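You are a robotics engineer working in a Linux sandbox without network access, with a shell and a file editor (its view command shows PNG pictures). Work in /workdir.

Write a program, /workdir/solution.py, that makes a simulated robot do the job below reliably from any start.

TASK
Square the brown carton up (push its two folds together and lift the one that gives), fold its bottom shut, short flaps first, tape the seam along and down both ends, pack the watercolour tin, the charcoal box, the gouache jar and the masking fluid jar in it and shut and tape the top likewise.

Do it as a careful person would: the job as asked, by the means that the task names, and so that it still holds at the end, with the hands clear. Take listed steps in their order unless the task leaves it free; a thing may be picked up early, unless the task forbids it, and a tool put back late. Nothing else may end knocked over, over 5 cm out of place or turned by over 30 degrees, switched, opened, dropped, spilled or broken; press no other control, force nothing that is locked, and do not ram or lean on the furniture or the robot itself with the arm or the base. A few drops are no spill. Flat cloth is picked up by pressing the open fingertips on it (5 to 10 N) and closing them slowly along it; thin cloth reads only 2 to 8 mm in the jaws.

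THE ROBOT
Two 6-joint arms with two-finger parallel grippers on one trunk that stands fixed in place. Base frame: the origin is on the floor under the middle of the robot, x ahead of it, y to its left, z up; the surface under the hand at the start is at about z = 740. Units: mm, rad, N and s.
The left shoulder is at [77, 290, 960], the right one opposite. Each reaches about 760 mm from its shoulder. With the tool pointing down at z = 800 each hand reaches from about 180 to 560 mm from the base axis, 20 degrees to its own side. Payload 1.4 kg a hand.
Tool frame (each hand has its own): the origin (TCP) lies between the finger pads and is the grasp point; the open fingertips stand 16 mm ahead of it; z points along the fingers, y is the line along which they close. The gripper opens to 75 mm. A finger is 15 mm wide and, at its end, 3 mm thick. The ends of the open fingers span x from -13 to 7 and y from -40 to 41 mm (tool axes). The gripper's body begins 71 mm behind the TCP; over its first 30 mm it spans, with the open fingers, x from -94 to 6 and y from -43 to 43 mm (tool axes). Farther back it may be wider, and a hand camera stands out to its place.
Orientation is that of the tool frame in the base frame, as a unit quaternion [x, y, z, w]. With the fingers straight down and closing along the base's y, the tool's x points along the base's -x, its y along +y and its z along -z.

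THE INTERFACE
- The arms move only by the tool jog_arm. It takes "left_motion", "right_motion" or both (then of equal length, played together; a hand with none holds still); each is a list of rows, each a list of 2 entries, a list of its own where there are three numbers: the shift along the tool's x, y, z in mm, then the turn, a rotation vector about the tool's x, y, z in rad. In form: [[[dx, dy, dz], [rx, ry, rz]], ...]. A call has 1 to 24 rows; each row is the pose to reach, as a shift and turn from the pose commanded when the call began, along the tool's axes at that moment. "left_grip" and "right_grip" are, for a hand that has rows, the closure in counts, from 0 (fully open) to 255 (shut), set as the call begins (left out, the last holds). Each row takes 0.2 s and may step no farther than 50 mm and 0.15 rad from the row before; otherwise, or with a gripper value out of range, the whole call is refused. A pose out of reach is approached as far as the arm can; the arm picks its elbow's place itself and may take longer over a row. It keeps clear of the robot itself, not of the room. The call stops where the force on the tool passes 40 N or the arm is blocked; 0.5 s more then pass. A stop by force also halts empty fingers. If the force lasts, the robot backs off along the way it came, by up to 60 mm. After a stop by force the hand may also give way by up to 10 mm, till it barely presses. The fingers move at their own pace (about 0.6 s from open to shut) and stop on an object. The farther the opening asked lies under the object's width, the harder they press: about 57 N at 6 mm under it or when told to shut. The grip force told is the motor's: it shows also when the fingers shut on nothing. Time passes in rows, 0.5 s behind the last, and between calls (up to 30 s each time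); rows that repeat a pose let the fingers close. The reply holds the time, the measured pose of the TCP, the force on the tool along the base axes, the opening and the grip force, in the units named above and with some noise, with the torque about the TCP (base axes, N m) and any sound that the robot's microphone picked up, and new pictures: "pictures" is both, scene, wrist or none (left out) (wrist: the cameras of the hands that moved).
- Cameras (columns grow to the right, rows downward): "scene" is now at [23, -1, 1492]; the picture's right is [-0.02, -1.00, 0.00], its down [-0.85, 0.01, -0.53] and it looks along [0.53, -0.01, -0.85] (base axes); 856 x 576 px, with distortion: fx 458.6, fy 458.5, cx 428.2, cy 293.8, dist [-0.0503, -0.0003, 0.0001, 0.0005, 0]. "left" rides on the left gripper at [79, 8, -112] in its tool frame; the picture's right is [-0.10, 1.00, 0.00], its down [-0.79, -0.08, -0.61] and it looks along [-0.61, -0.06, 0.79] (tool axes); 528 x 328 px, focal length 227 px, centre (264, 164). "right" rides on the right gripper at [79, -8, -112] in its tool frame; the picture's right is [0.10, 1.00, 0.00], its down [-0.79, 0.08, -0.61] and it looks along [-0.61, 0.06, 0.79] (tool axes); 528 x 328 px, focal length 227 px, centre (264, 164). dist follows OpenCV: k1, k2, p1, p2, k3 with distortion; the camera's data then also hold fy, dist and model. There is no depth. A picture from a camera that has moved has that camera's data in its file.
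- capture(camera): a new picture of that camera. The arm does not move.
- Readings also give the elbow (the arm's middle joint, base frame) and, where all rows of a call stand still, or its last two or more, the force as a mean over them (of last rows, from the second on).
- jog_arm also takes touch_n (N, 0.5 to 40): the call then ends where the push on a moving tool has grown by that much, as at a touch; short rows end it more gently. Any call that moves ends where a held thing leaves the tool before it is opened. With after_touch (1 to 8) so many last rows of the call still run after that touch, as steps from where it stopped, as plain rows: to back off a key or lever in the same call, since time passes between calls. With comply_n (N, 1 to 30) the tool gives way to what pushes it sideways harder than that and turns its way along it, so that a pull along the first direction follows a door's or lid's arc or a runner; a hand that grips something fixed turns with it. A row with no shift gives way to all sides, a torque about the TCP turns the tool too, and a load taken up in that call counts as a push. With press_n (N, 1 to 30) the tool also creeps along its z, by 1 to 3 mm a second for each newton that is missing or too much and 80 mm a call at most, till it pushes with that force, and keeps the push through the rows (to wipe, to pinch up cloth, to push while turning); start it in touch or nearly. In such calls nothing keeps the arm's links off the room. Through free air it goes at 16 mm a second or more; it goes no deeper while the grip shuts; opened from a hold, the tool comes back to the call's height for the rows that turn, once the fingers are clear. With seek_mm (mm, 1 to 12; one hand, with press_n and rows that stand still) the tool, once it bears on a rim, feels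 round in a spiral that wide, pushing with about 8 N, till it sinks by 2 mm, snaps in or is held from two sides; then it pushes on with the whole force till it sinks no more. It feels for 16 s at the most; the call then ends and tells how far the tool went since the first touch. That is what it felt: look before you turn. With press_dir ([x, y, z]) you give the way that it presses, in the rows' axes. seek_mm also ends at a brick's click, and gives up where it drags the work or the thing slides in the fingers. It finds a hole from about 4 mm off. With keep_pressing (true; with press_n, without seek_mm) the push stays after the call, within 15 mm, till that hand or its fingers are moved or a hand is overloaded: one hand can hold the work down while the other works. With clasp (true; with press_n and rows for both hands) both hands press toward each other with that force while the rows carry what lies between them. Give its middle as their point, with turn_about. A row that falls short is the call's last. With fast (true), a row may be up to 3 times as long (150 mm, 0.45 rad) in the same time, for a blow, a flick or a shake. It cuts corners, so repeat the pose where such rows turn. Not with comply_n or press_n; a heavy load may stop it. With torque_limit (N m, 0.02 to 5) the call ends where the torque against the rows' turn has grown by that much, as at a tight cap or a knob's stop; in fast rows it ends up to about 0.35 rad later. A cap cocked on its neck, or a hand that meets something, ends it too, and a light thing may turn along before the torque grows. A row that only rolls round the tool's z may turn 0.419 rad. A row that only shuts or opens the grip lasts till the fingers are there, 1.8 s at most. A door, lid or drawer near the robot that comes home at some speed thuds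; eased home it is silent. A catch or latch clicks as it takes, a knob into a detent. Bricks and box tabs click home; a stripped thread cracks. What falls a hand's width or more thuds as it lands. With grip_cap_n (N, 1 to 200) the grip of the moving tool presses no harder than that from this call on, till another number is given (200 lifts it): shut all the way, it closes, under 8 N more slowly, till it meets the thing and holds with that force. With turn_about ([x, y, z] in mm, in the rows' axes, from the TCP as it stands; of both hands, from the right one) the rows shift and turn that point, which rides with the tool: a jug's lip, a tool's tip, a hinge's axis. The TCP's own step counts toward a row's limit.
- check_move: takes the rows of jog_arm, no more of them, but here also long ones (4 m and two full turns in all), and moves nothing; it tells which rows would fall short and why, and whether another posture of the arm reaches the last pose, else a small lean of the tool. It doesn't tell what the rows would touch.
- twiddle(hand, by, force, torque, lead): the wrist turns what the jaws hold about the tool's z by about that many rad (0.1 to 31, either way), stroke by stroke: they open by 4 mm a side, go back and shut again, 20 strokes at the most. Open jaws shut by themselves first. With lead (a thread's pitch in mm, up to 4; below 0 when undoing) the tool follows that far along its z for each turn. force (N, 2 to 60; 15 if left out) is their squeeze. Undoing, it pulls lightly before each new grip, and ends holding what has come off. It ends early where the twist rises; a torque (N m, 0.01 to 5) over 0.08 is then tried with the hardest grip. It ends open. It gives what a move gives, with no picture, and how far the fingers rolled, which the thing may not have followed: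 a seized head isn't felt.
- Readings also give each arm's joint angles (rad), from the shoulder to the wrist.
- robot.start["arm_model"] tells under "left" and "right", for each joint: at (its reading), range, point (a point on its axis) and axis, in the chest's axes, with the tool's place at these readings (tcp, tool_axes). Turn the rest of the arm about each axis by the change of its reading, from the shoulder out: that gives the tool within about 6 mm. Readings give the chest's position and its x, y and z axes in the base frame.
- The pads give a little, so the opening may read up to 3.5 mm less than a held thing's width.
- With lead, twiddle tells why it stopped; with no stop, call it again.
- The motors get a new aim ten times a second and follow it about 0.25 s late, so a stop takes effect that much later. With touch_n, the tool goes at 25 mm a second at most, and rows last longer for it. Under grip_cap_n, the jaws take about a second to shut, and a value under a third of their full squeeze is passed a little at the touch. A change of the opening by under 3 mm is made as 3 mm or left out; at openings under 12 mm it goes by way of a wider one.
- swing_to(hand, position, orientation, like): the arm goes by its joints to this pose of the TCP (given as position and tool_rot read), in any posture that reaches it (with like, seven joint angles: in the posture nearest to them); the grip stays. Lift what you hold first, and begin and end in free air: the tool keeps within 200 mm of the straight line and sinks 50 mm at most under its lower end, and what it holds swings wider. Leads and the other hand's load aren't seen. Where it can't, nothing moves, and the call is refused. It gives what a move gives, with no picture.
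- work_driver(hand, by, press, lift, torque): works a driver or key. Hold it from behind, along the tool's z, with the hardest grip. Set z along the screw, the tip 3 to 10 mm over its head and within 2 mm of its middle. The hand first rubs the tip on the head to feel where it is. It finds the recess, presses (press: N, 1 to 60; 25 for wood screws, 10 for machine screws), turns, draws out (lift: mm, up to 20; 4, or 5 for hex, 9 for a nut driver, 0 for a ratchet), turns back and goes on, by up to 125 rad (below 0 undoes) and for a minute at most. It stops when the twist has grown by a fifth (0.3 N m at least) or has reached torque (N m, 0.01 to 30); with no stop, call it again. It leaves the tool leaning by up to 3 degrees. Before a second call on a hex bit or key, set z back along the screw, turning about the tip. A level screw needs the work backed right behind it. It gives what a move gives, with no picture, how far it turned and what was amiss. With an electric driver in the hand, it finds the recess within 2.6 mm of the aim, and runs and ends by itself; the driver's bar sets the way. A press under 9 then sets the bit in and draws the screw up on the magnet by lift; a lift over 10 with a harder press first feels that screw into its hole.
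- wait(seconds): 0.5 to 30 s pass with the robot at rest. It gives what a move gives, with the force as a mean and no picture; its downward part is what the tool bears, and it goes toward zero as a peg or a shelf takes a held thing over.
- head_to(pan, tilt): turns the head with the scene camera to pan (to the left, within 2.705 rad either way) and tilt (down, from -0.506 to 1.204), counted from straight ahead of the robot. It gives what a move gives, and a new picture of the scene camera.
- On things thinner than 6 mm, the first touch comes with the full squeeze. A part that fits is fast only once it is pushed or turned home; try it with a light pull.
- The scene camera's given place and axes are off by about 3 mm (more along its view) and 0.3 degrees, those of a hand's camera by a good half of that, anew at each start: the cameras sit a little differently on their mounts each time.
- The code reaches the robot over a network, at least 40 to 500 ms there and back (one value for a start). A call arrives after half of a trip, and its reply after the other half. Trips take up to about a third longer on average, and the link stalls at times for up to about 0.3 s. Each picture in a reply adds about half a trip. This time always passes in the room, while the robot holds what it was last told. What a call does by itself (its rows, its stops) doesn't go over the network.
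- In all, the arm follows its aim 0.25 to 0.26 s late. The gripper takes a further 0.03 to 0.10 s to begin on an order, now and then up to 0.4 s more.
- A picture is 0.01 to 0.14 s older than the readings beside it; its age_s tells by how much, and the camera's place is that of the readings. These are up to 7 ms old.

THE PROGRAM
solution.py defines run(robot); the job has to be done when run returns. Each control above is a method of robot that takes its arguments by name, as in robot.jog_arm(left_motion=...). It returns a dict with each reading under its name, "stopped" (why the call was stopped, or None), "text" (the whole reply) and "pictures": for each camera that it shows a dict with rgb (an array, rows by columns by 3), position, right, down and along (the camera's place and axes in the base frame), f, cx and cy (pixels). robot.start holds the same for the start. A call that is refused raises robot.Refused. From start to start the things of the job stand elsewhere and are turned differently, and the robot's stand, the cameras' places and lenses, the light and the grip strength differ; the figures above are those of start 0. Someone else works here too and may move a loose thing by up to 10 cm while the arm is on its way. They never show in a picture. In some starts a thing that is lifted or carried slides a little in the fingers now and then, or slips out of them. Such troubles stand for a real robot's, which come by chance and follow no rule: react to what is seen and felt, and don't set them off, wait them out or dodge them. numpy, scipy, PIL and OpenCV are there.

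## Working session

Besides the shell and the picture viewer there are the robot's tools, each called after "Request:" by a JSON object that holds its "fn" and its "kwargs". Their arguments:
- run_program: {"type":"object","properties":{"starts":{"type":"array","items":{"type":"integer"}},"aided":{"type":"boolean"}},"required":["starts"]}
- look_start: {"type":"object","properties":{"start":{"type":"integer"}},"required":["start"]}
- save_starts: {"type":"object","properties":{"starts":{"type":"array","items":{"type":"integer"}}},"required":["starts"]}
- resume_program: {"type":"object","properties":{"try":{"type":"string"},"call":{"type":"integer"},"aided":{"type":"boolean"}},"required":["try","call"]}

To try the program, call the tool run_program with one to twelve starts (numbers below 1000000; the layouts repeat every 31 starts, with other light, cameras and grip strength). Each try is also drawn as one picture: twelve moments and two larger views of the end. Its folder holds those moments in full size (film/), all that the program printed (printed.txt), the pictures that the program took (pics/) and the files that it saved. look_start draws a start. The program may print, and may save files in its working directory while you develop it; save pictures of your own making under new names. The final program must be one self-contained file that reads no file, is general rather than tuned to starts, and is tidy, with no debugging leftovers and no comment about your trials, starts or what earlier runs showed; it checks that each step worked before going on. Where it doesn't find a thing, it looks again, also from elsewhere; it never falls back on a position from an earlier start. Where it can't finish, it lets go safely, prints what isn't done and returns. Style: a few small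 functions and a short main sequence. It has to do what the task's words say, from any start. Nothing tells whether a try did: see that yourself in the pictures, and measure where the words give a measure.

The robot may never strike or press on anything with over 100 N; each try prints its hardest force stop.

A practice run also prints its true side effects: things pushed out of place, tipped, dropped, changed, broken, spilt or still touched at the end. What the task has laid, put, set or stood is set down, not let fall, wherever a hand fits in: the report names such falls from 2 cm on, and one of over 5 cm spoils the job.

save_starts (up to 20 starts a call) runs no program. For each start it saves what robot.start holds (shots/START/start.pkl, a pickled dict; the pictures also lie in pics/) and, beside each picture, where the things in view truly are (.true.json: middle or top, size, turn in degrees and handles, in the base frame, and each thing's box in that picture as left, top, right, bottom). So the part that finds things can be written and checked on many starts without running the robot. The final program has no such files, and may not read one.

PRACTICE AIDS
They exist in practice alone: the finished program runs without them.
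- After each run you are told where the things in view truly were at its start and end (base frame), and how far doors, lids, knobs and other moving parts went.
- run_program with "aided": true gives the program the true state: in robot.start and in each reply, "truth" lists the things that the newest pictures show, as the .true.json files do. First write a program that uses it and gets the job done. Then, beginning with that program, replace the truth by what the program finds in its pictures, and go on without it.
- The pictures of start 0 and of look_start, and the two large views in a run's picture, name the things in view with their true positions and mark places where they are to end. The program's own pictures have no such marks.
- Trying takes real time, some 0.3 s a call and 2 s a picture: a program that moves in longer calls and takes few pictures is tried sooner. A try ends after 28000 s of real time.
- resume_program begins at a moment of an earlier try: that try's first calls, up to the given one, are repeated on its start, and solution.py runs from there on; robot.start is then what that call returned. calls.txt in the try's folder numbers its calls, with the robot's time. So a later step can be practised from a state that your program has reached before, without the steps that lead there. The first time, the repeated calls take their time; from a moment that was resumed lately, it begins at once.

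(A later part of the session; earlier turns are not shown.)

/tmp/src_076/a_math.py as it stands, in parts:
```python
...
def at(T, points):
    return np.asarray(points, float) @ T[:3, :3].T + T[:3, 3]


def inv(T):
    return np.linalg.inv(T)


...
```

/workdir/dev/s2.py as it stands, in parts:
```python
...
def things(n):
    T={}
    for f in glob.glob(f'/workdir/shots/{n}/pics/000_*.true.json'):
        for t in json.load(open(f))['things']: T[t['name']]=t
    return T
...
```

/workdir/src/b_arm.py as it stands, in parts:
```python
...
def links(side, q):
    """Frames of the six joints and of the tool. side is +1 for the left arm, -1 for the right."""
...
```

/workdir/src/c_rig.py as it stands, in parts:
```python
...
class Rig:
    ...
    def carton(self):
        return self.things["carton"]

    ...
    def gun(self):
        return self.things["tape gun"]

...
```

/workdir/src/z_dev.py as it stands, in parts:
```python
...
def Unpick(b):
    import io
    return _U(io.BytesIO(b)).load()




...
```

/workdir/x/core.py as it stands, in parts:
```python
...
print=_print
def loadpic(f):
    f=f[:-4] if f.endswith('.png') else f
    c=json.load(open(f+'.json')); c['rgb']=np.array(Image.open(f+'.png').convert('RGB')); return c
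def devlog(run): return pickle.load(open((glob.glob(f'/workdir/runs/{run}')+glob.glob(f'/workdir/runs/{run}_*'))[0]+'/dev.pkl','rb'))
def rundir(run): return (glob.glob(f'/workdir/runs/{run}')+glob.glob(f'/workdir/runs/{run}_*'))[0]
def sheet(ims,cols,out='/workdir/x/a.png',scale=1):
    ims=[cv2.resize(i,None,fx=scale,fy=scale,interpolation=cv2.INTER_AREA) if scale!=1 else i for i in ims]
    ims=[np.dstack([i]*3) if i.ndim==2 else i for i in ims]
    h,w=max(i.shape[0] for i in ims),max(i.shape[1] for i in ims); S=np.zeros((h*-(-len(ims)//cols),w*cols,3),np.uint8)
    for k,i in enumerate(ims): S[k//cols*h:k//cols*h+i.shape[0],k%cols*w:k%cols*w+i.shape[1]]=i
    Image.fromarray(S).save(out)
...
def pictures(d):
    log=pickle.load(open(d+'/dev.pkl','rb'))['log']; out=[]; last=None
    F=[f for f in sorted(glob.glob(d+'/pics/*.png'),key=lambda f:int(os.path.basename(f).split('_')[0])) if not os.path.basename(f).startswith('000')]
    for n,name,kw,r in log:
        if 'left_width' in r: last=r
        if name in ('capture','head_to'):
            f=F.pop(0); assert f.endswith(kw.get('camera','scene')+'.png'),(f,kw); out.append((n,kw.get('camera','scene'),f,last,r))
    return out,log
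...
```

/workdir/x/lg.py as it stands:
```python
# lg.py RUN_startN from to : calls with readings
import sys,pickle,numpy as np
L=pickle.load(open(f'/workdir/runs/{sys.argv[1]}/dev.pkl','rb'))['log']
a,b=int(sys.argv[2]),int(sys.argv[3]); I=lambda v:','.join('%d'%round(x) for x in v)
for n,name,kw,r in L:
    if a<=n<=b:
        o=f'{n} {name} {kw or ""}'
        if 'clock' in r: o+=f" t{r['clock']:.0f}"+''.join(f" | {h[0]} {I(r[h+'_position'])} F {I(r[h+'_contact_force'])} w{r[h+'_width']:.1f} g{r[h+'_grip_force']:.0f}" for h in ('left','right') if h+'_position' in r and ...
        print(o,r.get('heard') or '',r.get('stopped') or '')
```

```bash
cd /workdir; grep -v -E "^  (carry|square)" runs/086_start16/log.txt | sed -n '/STEP 3/,$p' | cut -c1-200 | head -70; echo; cut -c1-200 runs/086_start21/log.txt | head -50; grep -B6 -A3 "passed its limit" runs/086_start18/log.txt | cut -c1-250
```

```text
STEP 3 fold_short_flaps
   judge 0.79 411,-122,0,88,0,0,0,0,1
   judge 0.00 410,-122,0,87,0,-25,0,0,1
   judge 0.00 410,-122,0,87,0,92,0,0,1
   judge 0.66 411,-123,1,87,-25,0,0,0,1
   judge 0.00 410,-122,0,87,-25,-25,0,0,1
   judge 0.00 410,-122,0,87,-25,92,0,0,1
   judge 0.79 410,-122,0,88,92,0,0,0,1
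   judge 0.66 412,-123,2,87,92,-25,0,0,1
   judge 0.68 412,-123,1,88,92,92,0,0,1
  shorts 0 #147 l_f:164 lw:87 r_f:163 [415.0, -121.0, 904.0] -90.0 tilt 88
  shorts 0 #147 | l p 416,-36,871 off -1,3,0 deg 0,0,0 F -3,0,0 w 0 | r p 415,-206,868 off -2,-3,-3 deg 0,1,0 F -1,2,3 w 0
  shorts 1 #152 l_f:95 lw:87 r_f:95 [414.0, -121.0, 904.0] -90.0 tilt 88
  shorts 1 #152 | l p 420,-42,1008 off 2,1,0 deg 0,0,0 F 0,0,-1 w 0 | r p 420,-201,1008 off 2,-2,0 deg -1,0,0 F -1,0,-1 w 0
   judge 0.95 420,-122,2,86,92,92,0,0,1
   judge 0.77 420,-122,2,86,92,-40,0,0,1
   judge 0.72 420,-122,2,86,-40,92,0,0,1
   judge 0.00 410,-121,0,88,-40,-40,0,0,1
  carton [ 419.8 -121.5    1.7   85.8   92.    92.     0.     0.     1. ]
  true #155 l_f:95 lw:87 r_f:95 [414.0, -121.0, 904.0] -90.0 tilt 88
SNAP 4 155 t=257
STEP 4 fold_long_flaps
   judge 0.95 420,-122,2,86,92,92,0,0,1
   judge 0.90 420,-122,2,85,92,92,0,40,1
   judge 0.66 422,-122,1,87,92,92,40,0,1
   judge 0.00 420,-122,2,86,92,92,40,40,1
  longs (0, 1, -2, np.float64(420.0), np.float64(-123.0), np.float64(0.0)) F 1.0/5 1.0/3 #165 b_f:3 f_f:3 l_f:90 lw:87 r_f:88 [411.0, -121.0, 904.0] -90.0 tilt 88
  longs (8, 8, 8, np.float64(420.0), np.float64(-123.0), np.float64(0.0)) F 4.0/4 4.0/2 #166 b_f:11 f_f:8 l_f:90 lw:87 r_f:88 [412.0, -121.0, 904.0] -91.0 tilt 88
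  longs (18, 15, 23, np.float64(420.0), np.float64(-123.0), np.float64(0.0)) F 5.5/6 5.5/5 #167 b_f:21 f_f:15 l_f:90 lw:87 r_f:88 [412.0, -121.0, 904.0] -91.0 tilt 88
  longs (30, 26, 42, np.float64(420.0), np.float64(-123.0), np.float64(0.0)) F 6.5/7 6.5/11 #168 b_f:35 f_f:26 l_f:90 lw:87 r_f:88 [412.0, -121.0, 904.0] -91.0 tilt 88
  longs (41, 37, 44, np.float64(420.0), np.float64(-122.0), np.float64(0.0)) F 7.1/10 4.9/5 #170 b_f:36 f_f:36 l_f:90 lw:87 r_f:88 [412.0, -121.0, 904.0] -91.0 tilt 88
  longs (52, 59, 46, np.float64(420.0), np.float64(-122.0), np.float64(1.0)) F 7.7/14 4.5/7 #172 b_f:39 f_f:59 l_f:90 lw:87 r_f:88 [412.0, -122.0, 904.0] -91.0 tilt 88
  longs (61, 72, 63, np.float64(420.0), np.float64(-123.0), np.float64(0.0)) F 6.3/20 5.3/3 #174 b_f:36 f_f:33 l_f:90 lw:87 r_f:88 [388.0, -125.0, 904.0] -97.0 tilt 88
  longs (59, 75, 67, np.float64(394.0), np.float64(-126.0), np.float64(-4.0)) F 4.4/17 5.0/10 #176 b_f:24 f_f:39 l_f:90 ltf:3 lw:89 r_f:88 [347.0, -125.0, 903.0] -107.0 tilt 83
  longs (65, 76, 69, np.float64(365.0), np.float64(-127.0), np.float64(-12.0)) F 3.0/12 3.7/7 #178 b_f:23 f_f:39 l_f:90 ltf:3 lw:89 r_f:87 [320.0, -119.0, 900.0] -116.0 tilt 81
  longs (84, 81, 69, np.float64(365.0), np.float64(-127.0), np.float64(-12.0)) F 3.0/6 3.0/15 #180 b_f:29 f_f:46 l_f:90 lw:89 r_f:87 [323.0, -121.0, 900.0] -115.0 tilt 82
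  longs (84, 81, 69, np.float64(365.0), np.float64(-127.0), np.float64(-12.0)) F 3.4/6 5.2/14 #182 b_f:29 f_f:46 l_f:90 lw:89 r_f:87 [323.0, -121.0, 900.0] -115.0 tilt 82
  longs (84, 81, 69, np.float64(365.0), np.float64(-127.0), np.float64(-12.0)) F 3.8/6 7.3/14 #184 b_f:29 f_f:46 l_f:90 lw:89 r_f:87 [323.0, -121.0, 900.0] -115.0 tilt 82
  longs (73, 85, 80, np.float64(344.0), np.float64(-126.0), np.float64(-19.0)) F 4.2/14 9.3/9 #186 b_f:27 btf:-5 f_f:44 l_f:90 ltf:5 lw:87 r_f:87 [298.0, -111.0, 895.0] -117.0 tilt 76
  longs (93, 85, 91, np.float64(344.0), np.float64(-126.0), np.float64(-19.0)) F 3.0/10 8.2/6 #188 b_f:30 btf:-9 f_f:48 l_f:90 ltf:4 lw:89 r_f:87 [295.0, -112.0, 894.0] -119.0 tilt 77
  longs (93, 89, 100, np.float64(344.0), np.float64(-126.0), np.float64(-19.0)) F 8.0/10 8.0/9 #190 b_f:31 btf:-12 f_f:48 l_f:90 ltf:5 lw:89 r_f:87 [294.0, -111.0, 893.0] -120.0 tilt 77
   judge 0.00 344,-126,-19,86,92,92,50,50,1
   judge 0.00 344,-126,-19,86,92,92,50,0,1
   judge 0.00 344,-126,-19,86,92,92,0,50,1
   judge 0.00 344,-126,-19,86,92,92,0,0,1
Trouble: the carton can't be found.
   judge 0.00 344,-126,-19,86,92,92,0,0,1
   judge 0.00 344,-126,-19,86,92,92,0,40,1
   judge 0.00 344,-126,-19,86,92,92,40,0,1
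   judge 0.00 344,-126,-19,86,92,92,40,40,1
Trouble: the carton can't be found.
   judge 0.00 344,-126,-19,86,92,92,0,0,1
   judge 0.00 344,-126,-19,86,92,92,0,40,1
   judge 0.00 344,-126,-19,86,92,92,40,0,1
   judge 0.00 344,-126,-19,86,92,92,40,40,1
Trouble: the carton can't be found.
   judge 0.00 344,-126,-19,86,92,92,0,0,1
   judge 0.00 344,-126,-19,86,92,92,0,40,1
   judge 0.00 344,-126,-19,86,92,92,40,0,1
   judge 0.00 344,-126,-19,86,92,92,40,40,1
Trouble: the carton can't be found.
ERR Trouble("the carton can't be found") ['experiment:2202', 'job:2189', 'attempt:1994', 'fold_long_flaps:1649', 'flaps_at:1565', 'judge:878', 'find:895']

SNAP 0 0 t=0
STEP 0 get_ready
  carton [ 506.4 -184.8   -4.3    2.     0.     0.     0.     0.     0. ]
  true #23  [465.0, -111.0, 813.0] -94.0 tilt 0
SNAP 1 23 t=48
STEP 1 square_up
   judge 1.00 507,-184,-5,2,0,0,0,0,0
   judge 0.00 506,-185,-4,85,0,0,0,0,0
   judge 0.82 464,-178,-94,61,0,0,0,0,0
   judge 0.83 487,-136,-93,49,0,0,0,0,0
   judge 1.00 506,-184,-5,3,0,0,0,0,0
   last look #35 masking fluid jar 0.92 2 0.00
   put look #46 masking fluid jar 0.90 4 0.00
   last look #54 charcoal box 1.00 0 0.00
   put look #65 charcoal box 1.00 4 0.00
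   last look #73 watercolour tin 0.96 2 0.01
   put look #84 watercolour tin 1.00 2 0.00
Trouble: no hand can move the watercolour tin.
   last look #98 watercolour tin 0.97 1 0.00
   put look #109 watercolour tin 0.99 3 0.01
Trouble: no hand can move the watercolour tin.
   last look #123 watercolour tin 0.94 0 0.00
   put look #134 watercolour tin 1.00 1 0.01
Trouble: no hand can move the watercolour tin.
   last look #148 watercolour tin 0.98 1 0.00
   put look #159 watercolour tin 0.99 5 0.00
Trouble: no hand can move the watercolour tin.
Trouble: no hand can move the watercolour tin.
   judge 1.00 507,-184,-5,2,0,0,0,0,0
   judge 0.00 507,-184,-5,85,0,0,0,0,0
   judge 0.82 463,-178,-94,61,0,0,0,0,0
   judge 0.83 487,-136,-93,49,0,0,0,0,0
   judge 1.00 506,-184,-5,3,0,0,0,0,0
   last look #175 watercolour tin 0.98 0 0.00
   put look #186 watercolour tin 1.00 2 0.00
Trouble: no hand can move the watercolour tin.
   last look #200 watercolour tin 0.93 1 0.01
   put look #211 watercolour tin 1.00 2 0.00
Trouble: no hand can move the watercolour tin.
   last look #225 watercolour tin 0.97 2 0.00
   put look #236 watercolour tin 1.00 2 0.00
Trouble: no hand can move the watercolour tin.
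   last look #250 watercolour tin 0.96 1 0.00
   put look #261 watercolour tin 1.00 2 0.00
Trouble: no hand can move the watercolour tin.
Trouble: no hand can move the watercolour tin.
   judge 1.00 507,-184,-5,2,0,0,0,0,0
   judge 0.00 507,-184,-5,85,0,0,0,0,0
   judge 0.82 463,-178,-94,61,0,0,0,0,0
   judge 0.83 487,-136,-93,49,0,0,0,0,0
  carry 0 #203 | l p 331,-47,889 off 2,-6,3 deg -1,-1,-1 F -5,6,0 w 11 | r p 491,-218,886 off 4,-2,2 deg -1,-1,-1 F 3,-4,2 w 11
  carry 0 #204 | l p 317,-63,889 off 2,-6,2 deg -1,-1,0 F -5,5,0 w 11 | r p 505,-203,886 off 3,-2,3 deg 0,-1,0 F 4,-2,1 w 11
  carry 0 #205 | l p 317,-63,889 off 2,-6,7 deg -1,-1,0 F -6,5,4 w 11 | r p 506,-202,885 off 4,-1,7 deg 0,-2,0 F 6,-5,3 w 11
SNAP 100 208 t=314
STEP 100 take
  MOVED ('tape gun', (np.float64(55.63608858041226), np.float64(1.6820289438114506)))
Trouble: a move ended early: stopped in row 11 (right hand): the force on the tool passed its limit at 40 N (the readings are from after the stop); the commanded pose is now the measured one.
   last look #235 tape gun 0.72 1 0.03
   put look #246 tape gun 0.87 8 0.00
   last look #254 tape gun 0.76 1 0.00
```

```bash
cd /workdir/x; cat t30.py t33.py t22.py | head -90; python3 lg.py 086_start18 208 222 r | cut -c1-220
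```

```text
# t30.py RUN n... : pictures by call number
from core import *
P,log=pictures(rundir(sys.argv[1])); ims=[]
for k in map(int,sys.argv[2:]):
    n,c,f,last,r=next(p for p in P if p[0]>=k); im=loadpic(f)['rgb']; print(n,c)
    ims.append(im[60:460,220:856] if c=='scene' else im)
sheet(ims,3,scale=.85)
from core import *
np.set_printoptions(precision=3,suppress=True)
D=devlog(sys.argv[1]); L={l[0]:l for l in D['log']}
for n,A in D['arms']:
    if int(sys.argv[2])<=n<=int(sys.argv[3]):
        for name,want,sense,bias,push,held,goal,off,base in A:
            if name[0]==sys.argv[4]:
                q=np.delete(L[n][3][name+'_joint angles'],2); s=1 if name=='left' else -1
                P=base@links(s,q+off)[-1]
                print(n,'t%.1f'%L[n][3]['clock'],'want',want,'err',q-want,'goal',goal[:3,3].round(),'pose',P[:3,3].round())
# colour counts inside the carton from right-wrist pictures at over_flap; and stance recognition on 076_start8
import core
from core import *
def restore(run,tag):
    D=devlog(run); rig,_=Unpick(D['snaps'][tag][1]); new=the_things()
    for k,t in rig.things.items(): new[k].state,new[k].level=t.state,t.level
    rig.things=new; rig.table_colours=[]
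    for a in rig.arms: a.table_colours=[]
    return rig,D
def view(rig,c,f,last):
    for a in rig.arms: a.read(last)
    arm={'left':rig.left,'right':rig.right}.get(c); pic=loadpic(f)
    return mkview(rig,pic,arm.pose@arm.camera if arm else camera_of(pic)@rig.head,arm)
def warm(rig,run,P):
    r0,_=restore(run,'1')
    for n,c,f,last,r in P[:14]:
        if n>2: view(r0,c,f,last)
    rig.table_colours=r0.table_colours
    for a,b in zip(rig.arms,r0.arms): a.table_colours=b.table_colours
if __name__=='__main__':
  for run in ('076_start3','076_start19','076_start22'):
    rig,D=restore(run,'12'); P,log=pictures(rundir(run)); warm(rig,run,P)
    for k in range(11,15):
        a,b=D['snaps'][str(k)][0],D['snaps'][str(k+1)][0]
        n,c,f,last,r=[p for p in P if a<p[0]<=b and p[1]=='right'][-1]
        v=view(rig,c,f,last); px=v.project(at(rig.carton.frame,patch(range(-62,63,2),range(-92,93,2),30)))
        print(run,k,{h:int(((v.sample(v.colours[h],px)>0.7)&v.visible(px)).sum()) for h in ('blue','black','yellow','pink')},v.visible(px).mean().round(2))
  run='076_start8'; rig,D=restore(run,'11'); P,log=pictures(rundir(run)); warm(rig,run,P); core.spy=lambda r,t,v:print(t,v)
  V={n:view(rig,c,f,last) for n,c,f,last,r in P if n in (415,416,424,427,418)}; print(list(V))
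  it=rig.things[ITEMS[0]]; it.state[:2]=509,18
  best_stance(rig,ITEMS[0],[V[415]],300); best_stance(rig,ITEMS[0],[V[415],V[424],V[427]],120)
208 capture {'camera': 'scene'}  
209 capture {'camera': 'scene'}  
210 jog_arm {'right_grip': 85, 'grip_cap_n': 200, 'left_grip': 85} t321 | r 647,-569,870 F -3,2,0 w50.0 g0  
211 jog_arm {'right_grip': 85, 'grip_cap_n': 200, 'left_grip': 85} t322 | r 648,-569,870 F -3,2,0 w50.0 g0  
212 capture {'camera': 'right'}  
213 capture {'camera': 'scene'}  
214 capture {'camera': 'scene'}  
215 jog_arm {'right_grip': 85, 'grip_cap_n': 200, 'left_grip': 85} t324 | r 639,-564,861 F 4,-2,0 w50.0 g0  
216 capture {'camera': 'right'}  
217 capture {'camera': 'scene'}  
218 jog_arm  t326 | r 662,-572,814 F -4,3,0 w50.0 g0  
219 jog_arm  t327 | r 667,-574,817 F -5,2,0 w50.0 g0  
220 jog_arm  t329 | r 666,-575,810 F 0,0,1 w50.0 g0  stopped in row 6 (right hand): the arm was blocked (hand on something outside); the commanded pose is now the measured one
221 jog_arm  t332 | r 572,-507,757 F -2,1,4 w50.0 g0  stopped in row 11 (right hand): the force on the tool passed its limit at 40 N (the readings are from after the stop); the commanded pose is now the measured one
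222 jog_arm  t334 | r 572,-507,757 F -2,0,2 w50.0 g0  
```

```bash
cd /workdir/x; rm -f a.png; python3 t30.py 086_start18 209 212 213 216 217 225; python3 - <<'E'
from core import *
D=devlog('086_start18')
for t in ('1','100','101'):
    rig,_=Unpick(D['snaps'][t][1]); print(t, rig.gun.state, rig.front, rig.fixed[-1].span[1])
for n,k,kw,r in D['log']:
    if 205<n<240 or n<3:
        for t in r.get('truth',[]):
            if 'gun' in t['name']: print(n,t['centre'],t['yaw'],t.get('tilt'))
E
```

```text
209 scene
212 right
213 scene
216 right
217 scene
228 scene
1 [ 633.7 -589.     5.7] 342.0 [-1500.  -756.]
100 [ 634.3 -588.8    5.6] 342.0 [-1500.  -756.]
101 [ 444.5 -527.5   50.4] 342.0 [-1500.  -756.]
210 [634.0, -586.0, 769.0] 6.0 0
211 [634.0, -586.0, 769.0] 6.0 0
212 [634.0, -586.0, 769.0] 6.0 0
213 [634.0, -586.0, 769.0] 6.0 0
214 [634.0, -586.0, 769.0] 6.0 0
215 [634.0, -586.0, 769.0] 6.0 0
216 [634.0, -586.0, 769.0] 6.0 0
217 [634.0, -586.0, 769.0] 6.0 0
218 [634.0, -586.0, 769.0] 6.0 0
219 [634.0, -586.0, 769.0] 6.0 0
220 [634.0, -586.0, 769.0] 6.0 0
221 [634.0, -586.0, 769.0] 6.0 0
222 [634.0, -586.0, 769.0] 6.0 0
223 [634.0, -586.0, 769.0] 6.0 0
224 [634.0, -586.0, 769.0] 6.0 0
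225 [634.0, -586.0, 769.0] 6.0 0
226 [634.0, -586.0, 769.0] 6.0 0
229 [634.0, -586.0, 769.0] 6.0 0
230 [634.0, -586.0, 769.0] 6.0 0
231 [634.0, -586.0, 769.0] 6.0 0
232 [634.0, -586.0, 769.0] 6.0 0
233 [634.0, -586.0, 769.0] 6.0 0
234 [634.0, -586.0, 769.0] 6.0 0
235 [634.0, -586.0, 769.0] 6.0 0
236 [634.0, -586.0, 769.0] 6.0 0
237 [634.0, -586.0, 769.0] 6.0 0
238 [624.0, -579.0, 784.0] 6.0 2
239 [432.0, -521.0, 788.0] 51.0 2
```

View /workdir/x/a.png

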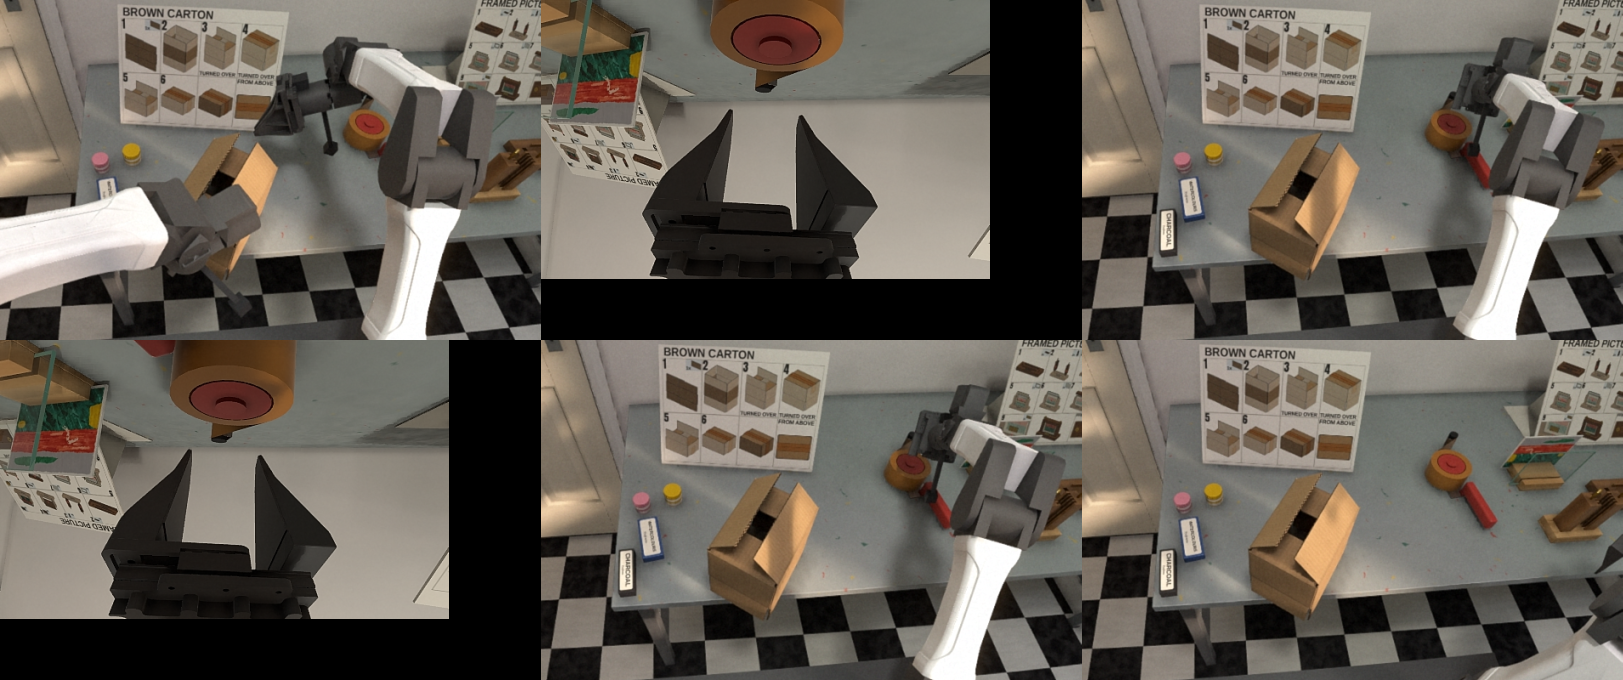

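```bash
cd /workdir/x; rm -f a.png; python3 - <<'E'
from core import *
ims=[]
for s,k in ((212,349),(214,321),(216,285),(3,298),(7,342),(9,320),(13,356),(213,247),(209,290)):
    P,log=pictures(rundir('086_start%d'%s)); n,c,f,last,r=next(p for p in P if p[0]>=k and p[1]=='scene'); ims.append(loadpic(f)['rgb'][100:420,380:856])
    print(s,[(t['centre'],t['yaw'],t.get('tilt'),t.get('size'),[k for k in t if k not in('name','centre','yaw','tilt','size','box')]) for t in r.get('truth',[]) if 'gun' in t['name']])
sheet(ims,3,scale=1.1)
E
```

```text
212 []
214 [([558.0, -340.0, 789.0], -95.0, 90, [307.0, 125.0, 58.0], ['foot_top_z', 'handles'])]
216 [([556.0, -399.0, 789.0], -113.0, 90, [307.0, 125.0, 58.0], ['foot_top_z', 'handles'])]
3 []
7 []
9 []
13 [([543.0, -420.0, 767.0], -106.0, 176, [307.0, 125.0, 58.0], ['foot_top_z', 'handles'])]
213 []
209 []
```

View /workdir/x/a.png

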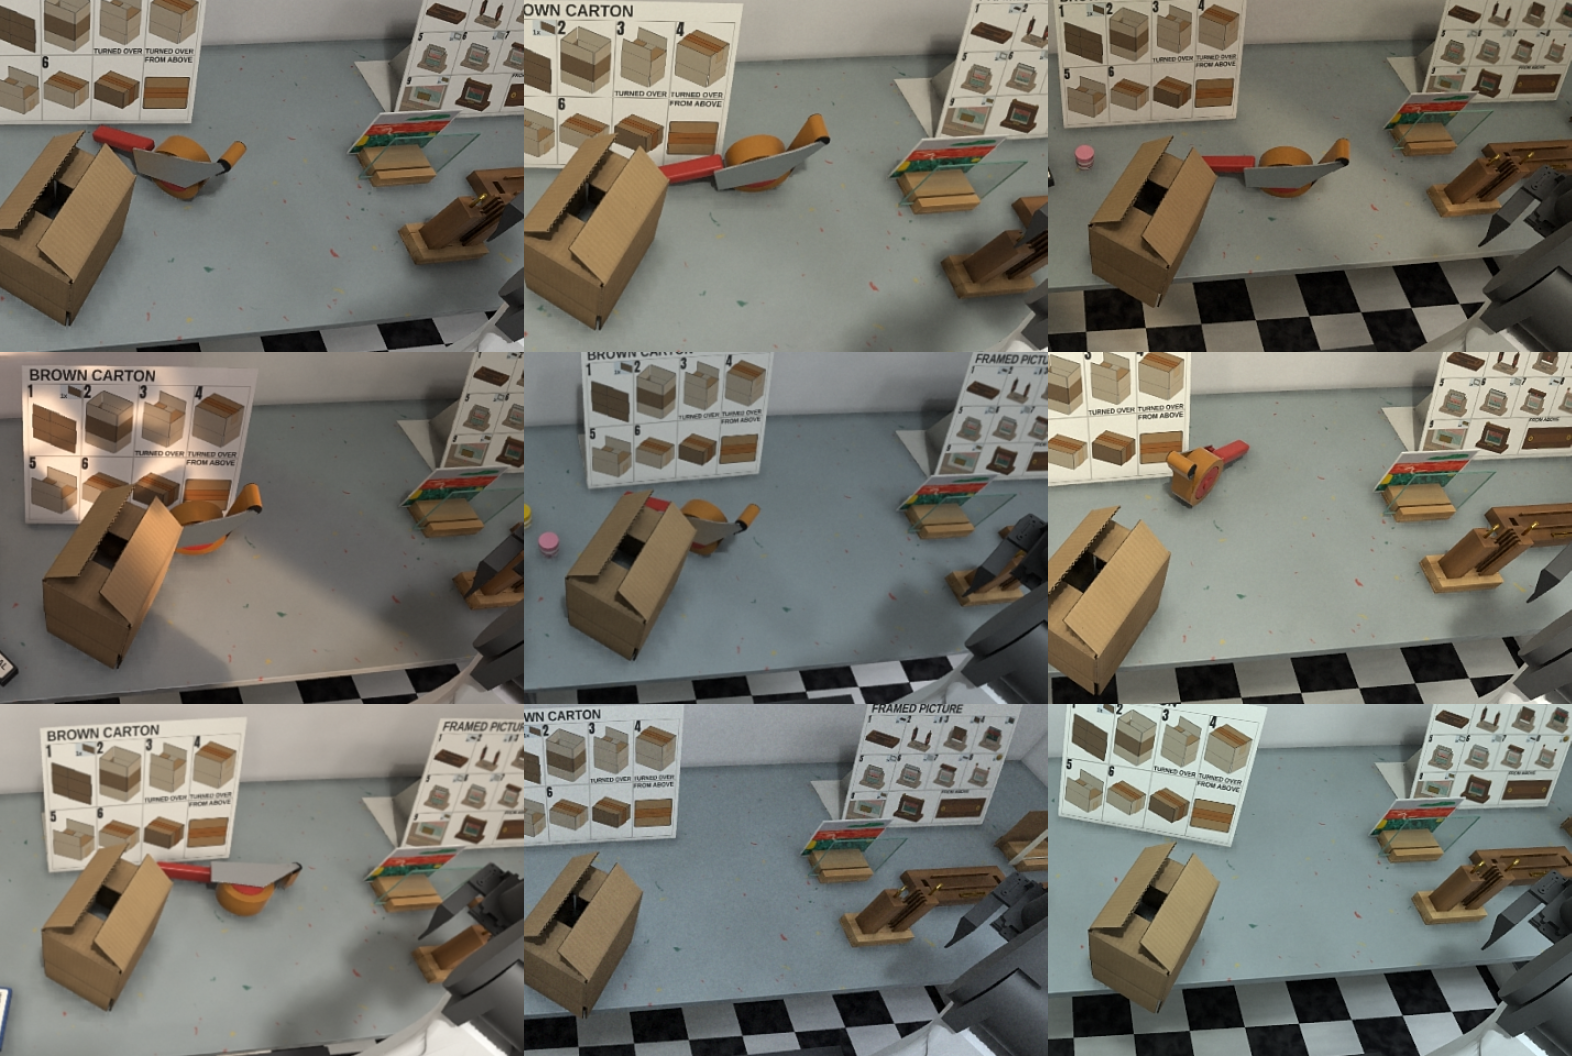

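```bash
cd /workdir/x; cat dry3.py; cat core.py; rm -f a.png; python3 t30.py 086_start21 2 86 110; python3 - <<'E'
from core import *
D=devlog('086_start21')
rig,_=Unpick(D['snaps']['1'][1]); print(rig.front, rig.left_edge, rig.back, rig.work[:3,3], {k:t.state[:3].round() for k,t in rig.things.items()})
for n,k,kw,r in D['log']:
    if n in (47,66,85,110,135):
        print(n,[(t['name'][:5],t['centre'][:2],t['yaw']) for t in r.get('truth',[]) if any(w in t['name'] for w in('tin','jar','charc'))])
E
```

```text
# clearing + packing logic only, with noise: dry3.py seed n...
import core,sys,time
from core import *
core.DRY=True; P=core._print; core.print=lambda *a,**k:None
def fakeshove(rig,name,*a):
    shove(rig,name,*a); t=rig.things[name]; sh=at(inv(t.frame),(60,300,0)); side=np.sign(sh[1]); end=-np.sign(sh[0])
    t.expect(t.frame@shift(-end*34)@Rz(-35*side*end)@shift(end*34)); P('shove',end=' ')
def go(n,seed):
    rig=fake(n); rnd=np.random.default_rng(seed*100+n); log=[]
    if seed:
        for t in rig.things.values(): t.state[:3]+=rnd.normal(0,3,3)
        if seed>2:
            k=ITEMS[rnd.integers(4)]; t=rig.things[k]; s0=t.state.copy()
            for _ in range(200):
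                t.state=s0+[*rnd.uniform(50,100)*heading(rnd.uniform(0,360),0)[:2],rnd.normal(0,15)]; R=at(t.frame,t.rim)
                if R[:,0].min()>rig.front+10 and R[:,1].max()<rig.left_edge-10 and min(b.distance(R).min() for b in rig.boxes(but=[k])[1:])>15: break
            else: t.state=s0
        rig.back+=rnd.normal(0,5)
    def travel(goals,grips=None,**k):
        for a,g in goals.items():
            if g.ndim==2 and a.slack(g)<-.06: raise Trouble('reach %s'%g[:3,3].round())
            q=a.solve(g) if g.ndim==2 else g; a.q=a.want=q; a.goal=a.frames(q)[-1]
    rig.travel=travel; rig.move=lambda ways,*a,**k: travel({x:(w[-1] if isinstance(w,list) else w) for x,w in ways.items()}); rig.look=lambda arm=None:None
    def sight(rig,name,*a,**k): rig.known.add(name); return 1
    core.sight=sight; core.shove=fakeshove; core.shows_in_carton=lambda rig,n,l:setattr(rig.things[n],"level",l) or 1; core.holds=lambda a:True; core.attempt=lambda rig,f,*a:f(rig,*a)
    core.put=lambda rig,arm,place:(log.append(f'{arm.name[0]}:{arm.held.name[:4]}'),put(rig,arm,place))
    t0=time.time()
    try:
        core.place_flat(rig); log.append('|')
        c=rig.carton; c.state=np.r_[0,0,0,89,-57,-57,0,0,3.]; c.expect(packing_place(rig)@shift(*rnd.normal(0,6*bool(seed),2))@Rz(rnd.normal(0,3*bool(seed))))
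        rig.gun.expect(spot(430,-470,60))
        for k in ITEMS: core.pack(rig,k)
    except Trouble as e: log.append('FAIL '+str(e))
    P(n,'cpu%d'%(time.time()-t0),' '.join(log),flush=True)
for n in sys.argv[2:]: go(int(n),int(sys.argv[1]))
# offline import of the program's parts
import glob,sys,pickle,json
for _f in sorted(glob.glob('/workdir/src/[a-z]_*.py')): exec(compile(open(_f).read(),_f,'exec'))
from PIL import Image,ImageDraw
print=_print
def loadpic(f):
    f=f[:-4] if f.endswith('.png') else f
    c=json.load(open(f+'.json')); c['rgb']=np.array(Image.open(f+'.png').convert('RGB')); return c
def devlog(run): return pickle.load(open((glob.glob(f'/workdir/runs/{run}')+glob.glob(f'/workdir/runs/{run}_*'))[0]+'/dev.pkl','rb'))
def rundir(run): return (glob.glob(f'/workdir/runs/{run}')+glob.glob(f'/workdir/runs/{run}_*'))[0]
def sheet(ims,cols,out='/workdir/x/a.png',scale=1):
    ims=[cv2.resize(i,None,fx=scale,fy=scale,interpolation=cv2.INTER_AREA) if scale!=1 else i for i in ims]
    ims=[np.dstack([i]*3) if i.ndim==2 else i for i in ims]
    h,w=max(i.shape[0] for i in ims),max(i.shape[1] for i in ims); S=np.zeros((h*-(-len(ims)//cols),w*cols,3),np.uint8)
    for k,i in enumerate(ims): S[k//cols*h:k//cols*h+i.shape[0],k%cols*w:k%cols*w+i.shape[1]]=i
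    Image.fromarray(S).save(out)
SURVEY=(0,1,2,3,4,5,7,8,10,12,14,19)
def truths(log):
    T={}
    for l in log:
        for t in l[3].get('truth',[]): T[t['name'].replace('brown carton ','')]=t
    return T
def true_states(T):
    o={}
    t=T['inside']; m=np.array([*t['top'][:2],0.])+45*heading(t['yaw']+90,0)+70*heading(t['yaw'],0); o['carton']=[m[0],m[1],t['yaw']+90]
    for k,n,d in (('gun','red tape gun',0),('watercolour tin',)*2+(90,),('charcoal box',)*2+(90,),('gouache jar',)*2+(0,),('masking fluid jar',)*2+(0,),('leaflet','carton leaflet',90)):
        if n in T: o[k]=[*T[n]['centre'][:2],T[n]['yaw']+d]
    return o
def draw(rgb,view,camera,parts,colour=None,k=1):
    places=outline(view,camera,parts)
    for p in view.project(points_at(parts,places),camera): cv2.circle(rgb,tuple(np.int32((p+.5)*k)),1,(0,255,0),-1)
def arms_at(reading):
    arms=Arm('left'),Arm('right')
    for a in arms: a.read(reading)
    return arms
def pictures(d):
    log=pickle.load(open(d+'/dev.pkl','rb'))['log']; out=[]; last=None
    F=[f for f in sorted(glob.glob(d+'/pics/*.png'),key=lambda f:int(os.path.basename(f).split('_')[0])) if not os.path.basename(f).startswith('000')]
    for n,name,kw,r in log:
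        if 'left_width' in r: last=r
        if name in ('capture','head_to'):
            f=F.pop(0); assert f.endswith(kw.get('camera','scene')+'.png'),(f,kw); out.append((n,kw.get('camera','scene'),f,last,r))
    return out,log
def survey_pics(s,run='063'):
    P,log=pictures(f'/workdir/runs/{run}_start{s}')
    return [(c,loadpic(f),last) for n,c,f,last,r in P],truths(log)
def fake(n):
    st=pickle.load(open(f'/workdir/shots/{n}/start.pkl','rb')); tr=pickle.load(open('/workdir/x/lay.pkl','rb'))[n]
    class Ro: start=st
    rig=Rig(Ro()); fx,ly=tr['edges']; rig.front=50*round(fx/50); rig.left_edge=50*round(ly/50)
    if n in (6,15,17,20,27): rig.front,rig.left_edge={6:(250,250),15:(200,150),17:(250,200),20:(250,150),27:(350,350)}[n]
    tr.setdefault('gun',[rig.front+220,rig.left_edge-790,10]); tr['tape gun']=tr['gun']
    for k,t in rig.things.items(): t.state[:3]=tr[k]; rig.known.add(k)
    l=tr.get('leaflet',[rig.front+480,tr['carton'][1],0]); sheet_=spot(*l)@shift(-96)
    rig.fixed+=[Box(sheet_@Ry(29.5),(-4,200),(-215,215),(-10,310)),Box(np.eye(4),(rig.front+85,1200),(-1500,rig.left_edge-960),(0,930))]
    rig.fixed[1].span[0,1]=180
    for a in rig.arms: a.q=ASIDE.copy(); a.anchor(); a.rest()
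    rig.back=at(sheet_,patch([0],(-210,210),0))[:,0].min()
    rig.work=spot(max(410,rig.front+70),np.clip(rig.gun.state[1]+420,-125,-40))
    return rig
def mkview(rig,pic,cam,arm):
    table=patch(range(380,600,10),range(-650,130,10),TABLE); bare=np.min([b.distance(table) for b in rig.boxes()[1:]],0)>25
    return View(pic,cam,rig.arms,table[bare],(arm or rig).table_colours)
2 scene
91 scene
116 scene
248.0 256.0 688.7736487983863 [410. -40. 740.] {'carton': array([ 506., -185.,   -4.]), 'tape gun': array([ 488., -451.,   28.]), 'watercolour tin': array([465.,  86., -14.]), 'charcoal box': array([331.,  96., -76.]), 'gouache jar': array([624.,  57.,   0.]), 'masking fluid jar': array([470., 174.,   0.])}
47 [('water', [463.0, 86.0], -104.0), ('charc', [330.0, 95.0], 14.0), ('gouac', [623.0, 57.0], -134.0), ('maski', [323.0, 226.0], -172.0)]
66 [('water', [463.0, 86.0], -104.0), ('charc', [577.0, 193.0], 13.0), ('gouac', [623.0, 57.0], -134.0), ('maski', [323.0, 226.0], -172.0)]
85 [('water', [455.0, 104.0], -104.0), ('charc', [577.0, 193.0], 13.0), ('gouac', [623.0, 57.0], -134.0), ('maski', [323.0, 226.0], -172.0)]
110 [('water', [456.0, 105.0], -104.0), ('charc', [577.0, 193.0], 13.0), ('gouac', [623.0, 57.0], -134.0), ('maski', [323.0, 226.0], -172.0)]
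135 [('water', [453.0, 106.0], -102.0), ('charc', [577.0, 193.0], 13.0), ('gouac', [623.0, 57.0], -134.0), ('maski', [323.0, 226.0], -172.0)]
```

View /workdir/x/a.png

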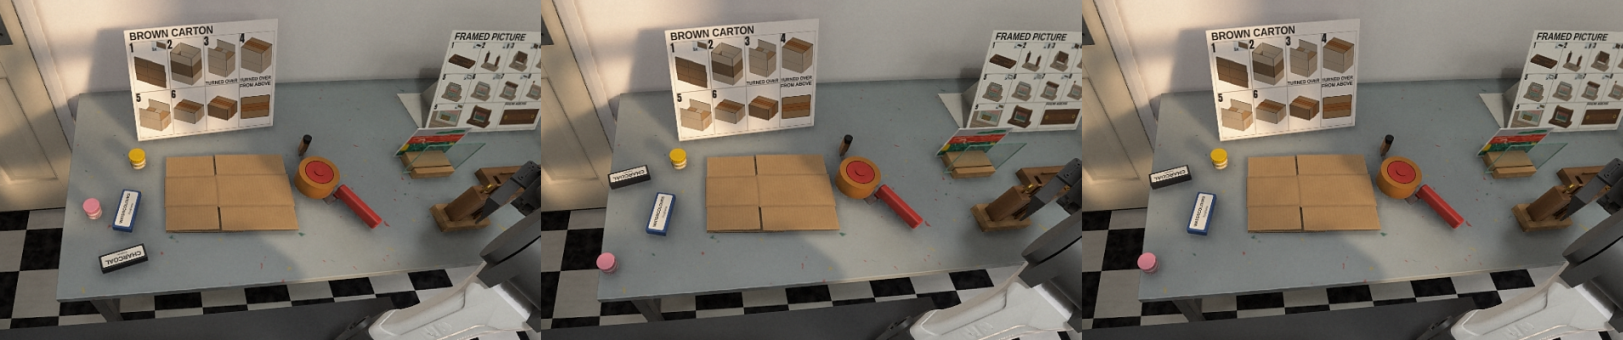

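```bash
cd /workdir/x; cat > t44.py <<'E'
# long flaps: fingertips in the true carton frame
from core import *
def show_(run,lo,hi):
    D=devlog(run); L={l[0]:l for l in D['log']}; T={}
    for n,A in D['arms']:
        if lo<=n<=hi:
            r=L[n][3]; s=''
            T.update({t['name'].replace('brown carton ',''):t for t in r.get('truth',[])})
            if 'inside' not in T: continue
            if n==lo or 'F0' not in locals():
                rig,_=Unpick(next(b for k,(m,b) in sorted(D['snaps'].items(),key=lambda e:-e[1][0]) if m<=n)); F0=rig.carton.top
            for name,want,sense,bias,push,held,goal,off,base in A:
                q=np.delete(r[name+'_joint angles'],2); sd=1 if name=='left' else -1
                P=base@links(sd,q+off)[-1]
                def pol(P):
                    x,y,z=at(inv(F0)@P,(0,0,16)); i=sd*x+71
                    return 'a%3.0f r%3.0f y%3.0f'%(np.degrees(np.arctan2(i,z+2)),np.hypot(i,z+2),y)
                s+=f' | {name[0]} goal {pol(goal)} is {pol(P)} F{np.linalg.norm(push):.1f}'
            print(n,s,[int(t['now']) for k,t in sorted(T.items()) if k.endswith('flap') and k[:5] in('front','back ') and ('bottom' in k)==(rig.carton.state[8]==1)],T['inside']['top'],T['inside']['yaw'])
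show_(sys.argv[1],int(sys.argv[2]),int(sys.argv[3]))
E
python3 t44.py 086_start16 163 178; rm -f a.png; python3 t30.py 086_start16 169 171 173 175 177 179; grep -h "longs (" ../runs/086_start3/log.txt | sed 's/np.float64//g' | cut -c1-120
```

```text
163  | l goal a-21 r 60 y -8 is a-22 r 57 y -6 F0.0 | r goal a-22 r 60 y  5 is a-21 r 57 y  6 F0.0 [0, 0] [414.0, -121.0, 904.0] -90.0
164  | l goal a-21 r 60 y -8 is a-19 r 60 y -8 F0.0 | r goal a-22 r 60 y  5 is a-24 r 62 y  4 F0.0 [0, 0] [414.0, -121.0, 904.0] -90.0
165  | l goal a -6 r 54 y -9 is a -5 r 58 y-11 F1.0 | r goal a -7 r 54 y  6 is a -9 r 57 y  5 F1.0 [3, 3] [411.0, -121.0, 904.0] -90.0
166  | l goal a  2 r 54 y -7 is a  3 r 58 y-10 F4.0 | r goal a  1 r 54 y  4 is a  1 r 55 y  6 F4.0 [11, 8] [412.0, -121.0, 904.0] -91.0
167  | l goal a 12 r 54 y -6 is a  9 r 58 y-10 F5.5 | r goal a 11 r 54 y  3 is a 15 r 52 y  4 F5.5 [21, 15] [412.0, -121.0, 904.0] -91.0
168  | l goal a 24 r 55 y -4 is a 20 r 56 y-10 F6.5 | r goal a 23 r 54 y  1 is a 35 r 52 y  5 F6.5 [35, 26] [412.0, -121.0, 904.0] -91.0
170  | l goal a 35 r 54 y -1 is a 30 r 55 y-10 F7.1 | r goal a 35 r 54 y  0 is a 37 r 52 y  4 F4.9 [36, 36] [412.0, -121.0, 904.0] -91.0
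172  | l goal a 46 r 54 y  1 is a 54 r 66 y  5 F7.7 | r goal a 45 r 54 y -1 is a 39 r 52 y  2 F4.5 [39, 59] [412.0, -122.0, 904.0] -91.0
174  | l goal a 55 r 54 y  1 is a 67 r 68 y 10 F6.3 | r goal a 55 r 54 y -4 is a 57 r 57 y -4 F5.3 [36, 33] [388.0, -125.0, 904.0] -97.0
176  | l goal a 28 r 37 y  1 is a 52 r 32 y  9 F4.4 | r goal a 65 r 77 y -7 is a 70 r 84 y -8 F5.0 [24, 39] [347.0, -125.0, 903.0] -107.0
178  | l goal a-14 r 29 y  5 is a-16 r 19 y 11 F3.0 | r goal a 74 r106 y-12 is a 77 r112 y-13 F3.7 [23, 39] [320.0, -119.0, 900.0] -116.0
169 scene
171 scene
173 scene
175 scene
177 scene
179 scene
  longs (0, 0, -2, (415.0), (-128.0), (-1.0)) F 1.0/7 1.0/4 #165 b_f:3 f_f:4 l_f:90 lw:87 r_f:89 [411.0, -124.0, 906.0] 
  longs (8, 7, 9, (415.0), (-128.0), (-1.0)) F 4.0/5 4.0/3 #166 b_f:10 f_f:9 l_f:90 lw:87 r_f:89 [412.0, -123.0, 906.0] 
  longs (18, 15, 22, (415.0), (-128.0), (-1.0)) F 5.5/5 5.5/6 #167 b_f:22 f_f:15 l_f:90 lw:87 r_f:89 [414.0, -124.0, 906
  longs (30, 28, 41, (415.0), (-128.0), (-1.0)) F 6.5/6 6.5/11 #168 b_f:36 f_f:27 l_f:90 lw:87 r_f:89 [416.0, -124.0, 90
  longs (43, 39, 43, (415.0), (-128.0), (-1.0)) F 6.8/9 5.0/5 #170 b_f:39 f_f:39 l_f:90 lw:87 r_f:89 [416.0, -124.0, 906
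  longs (54, 65, 49, (415.0), (-128.0), (-1.0)) F 7.3/16 5.0/8 #172 b_f:40 f_f:67 ftf:3 l_f:90 lw:87 r_f:89 [411.0, -124
  longs (63, 69, 56, (414.0), (-129.0), (-1.0)) F 5.5/7 5.7/8 #174 b_f:47 f_f:72 ftf:4 l_f:90 lw:87 r_f:89 [410.0, -124.
  longs (71, 75, 65, (414.0), (-129.0), (-1.0)) F 4.7/6 6.7/7 #176 b_f:57 f_f:77 ftf:4 l_f:90 lw:87 r_f:89 [410.0, -124.
  longs (80, 84, 78, (414.0), (-129.0), (-1.0)) F 4.2/9 7.5/3 #178 b_f:71 f_f:86 ftf:4 l_f:90 lw:87 r_f:89 [410.0, -124.
  longs (93, 89, 95, (414.0), (-129.0), (-1.0)) F 3.8/4 7.8/4 #180 b_f:90 f_f:90 l_f:90 lw:87 r_f:90 [412.0, -124.0, 906
  longs (93, 91, 95, (414.0), (-129.0), (-1.0)) F 8.0/2 8.0/3 #182 b_f:90 f_f:90 l_f:90 lw:87 r_f:90 [413.0, -124.0, 906
```

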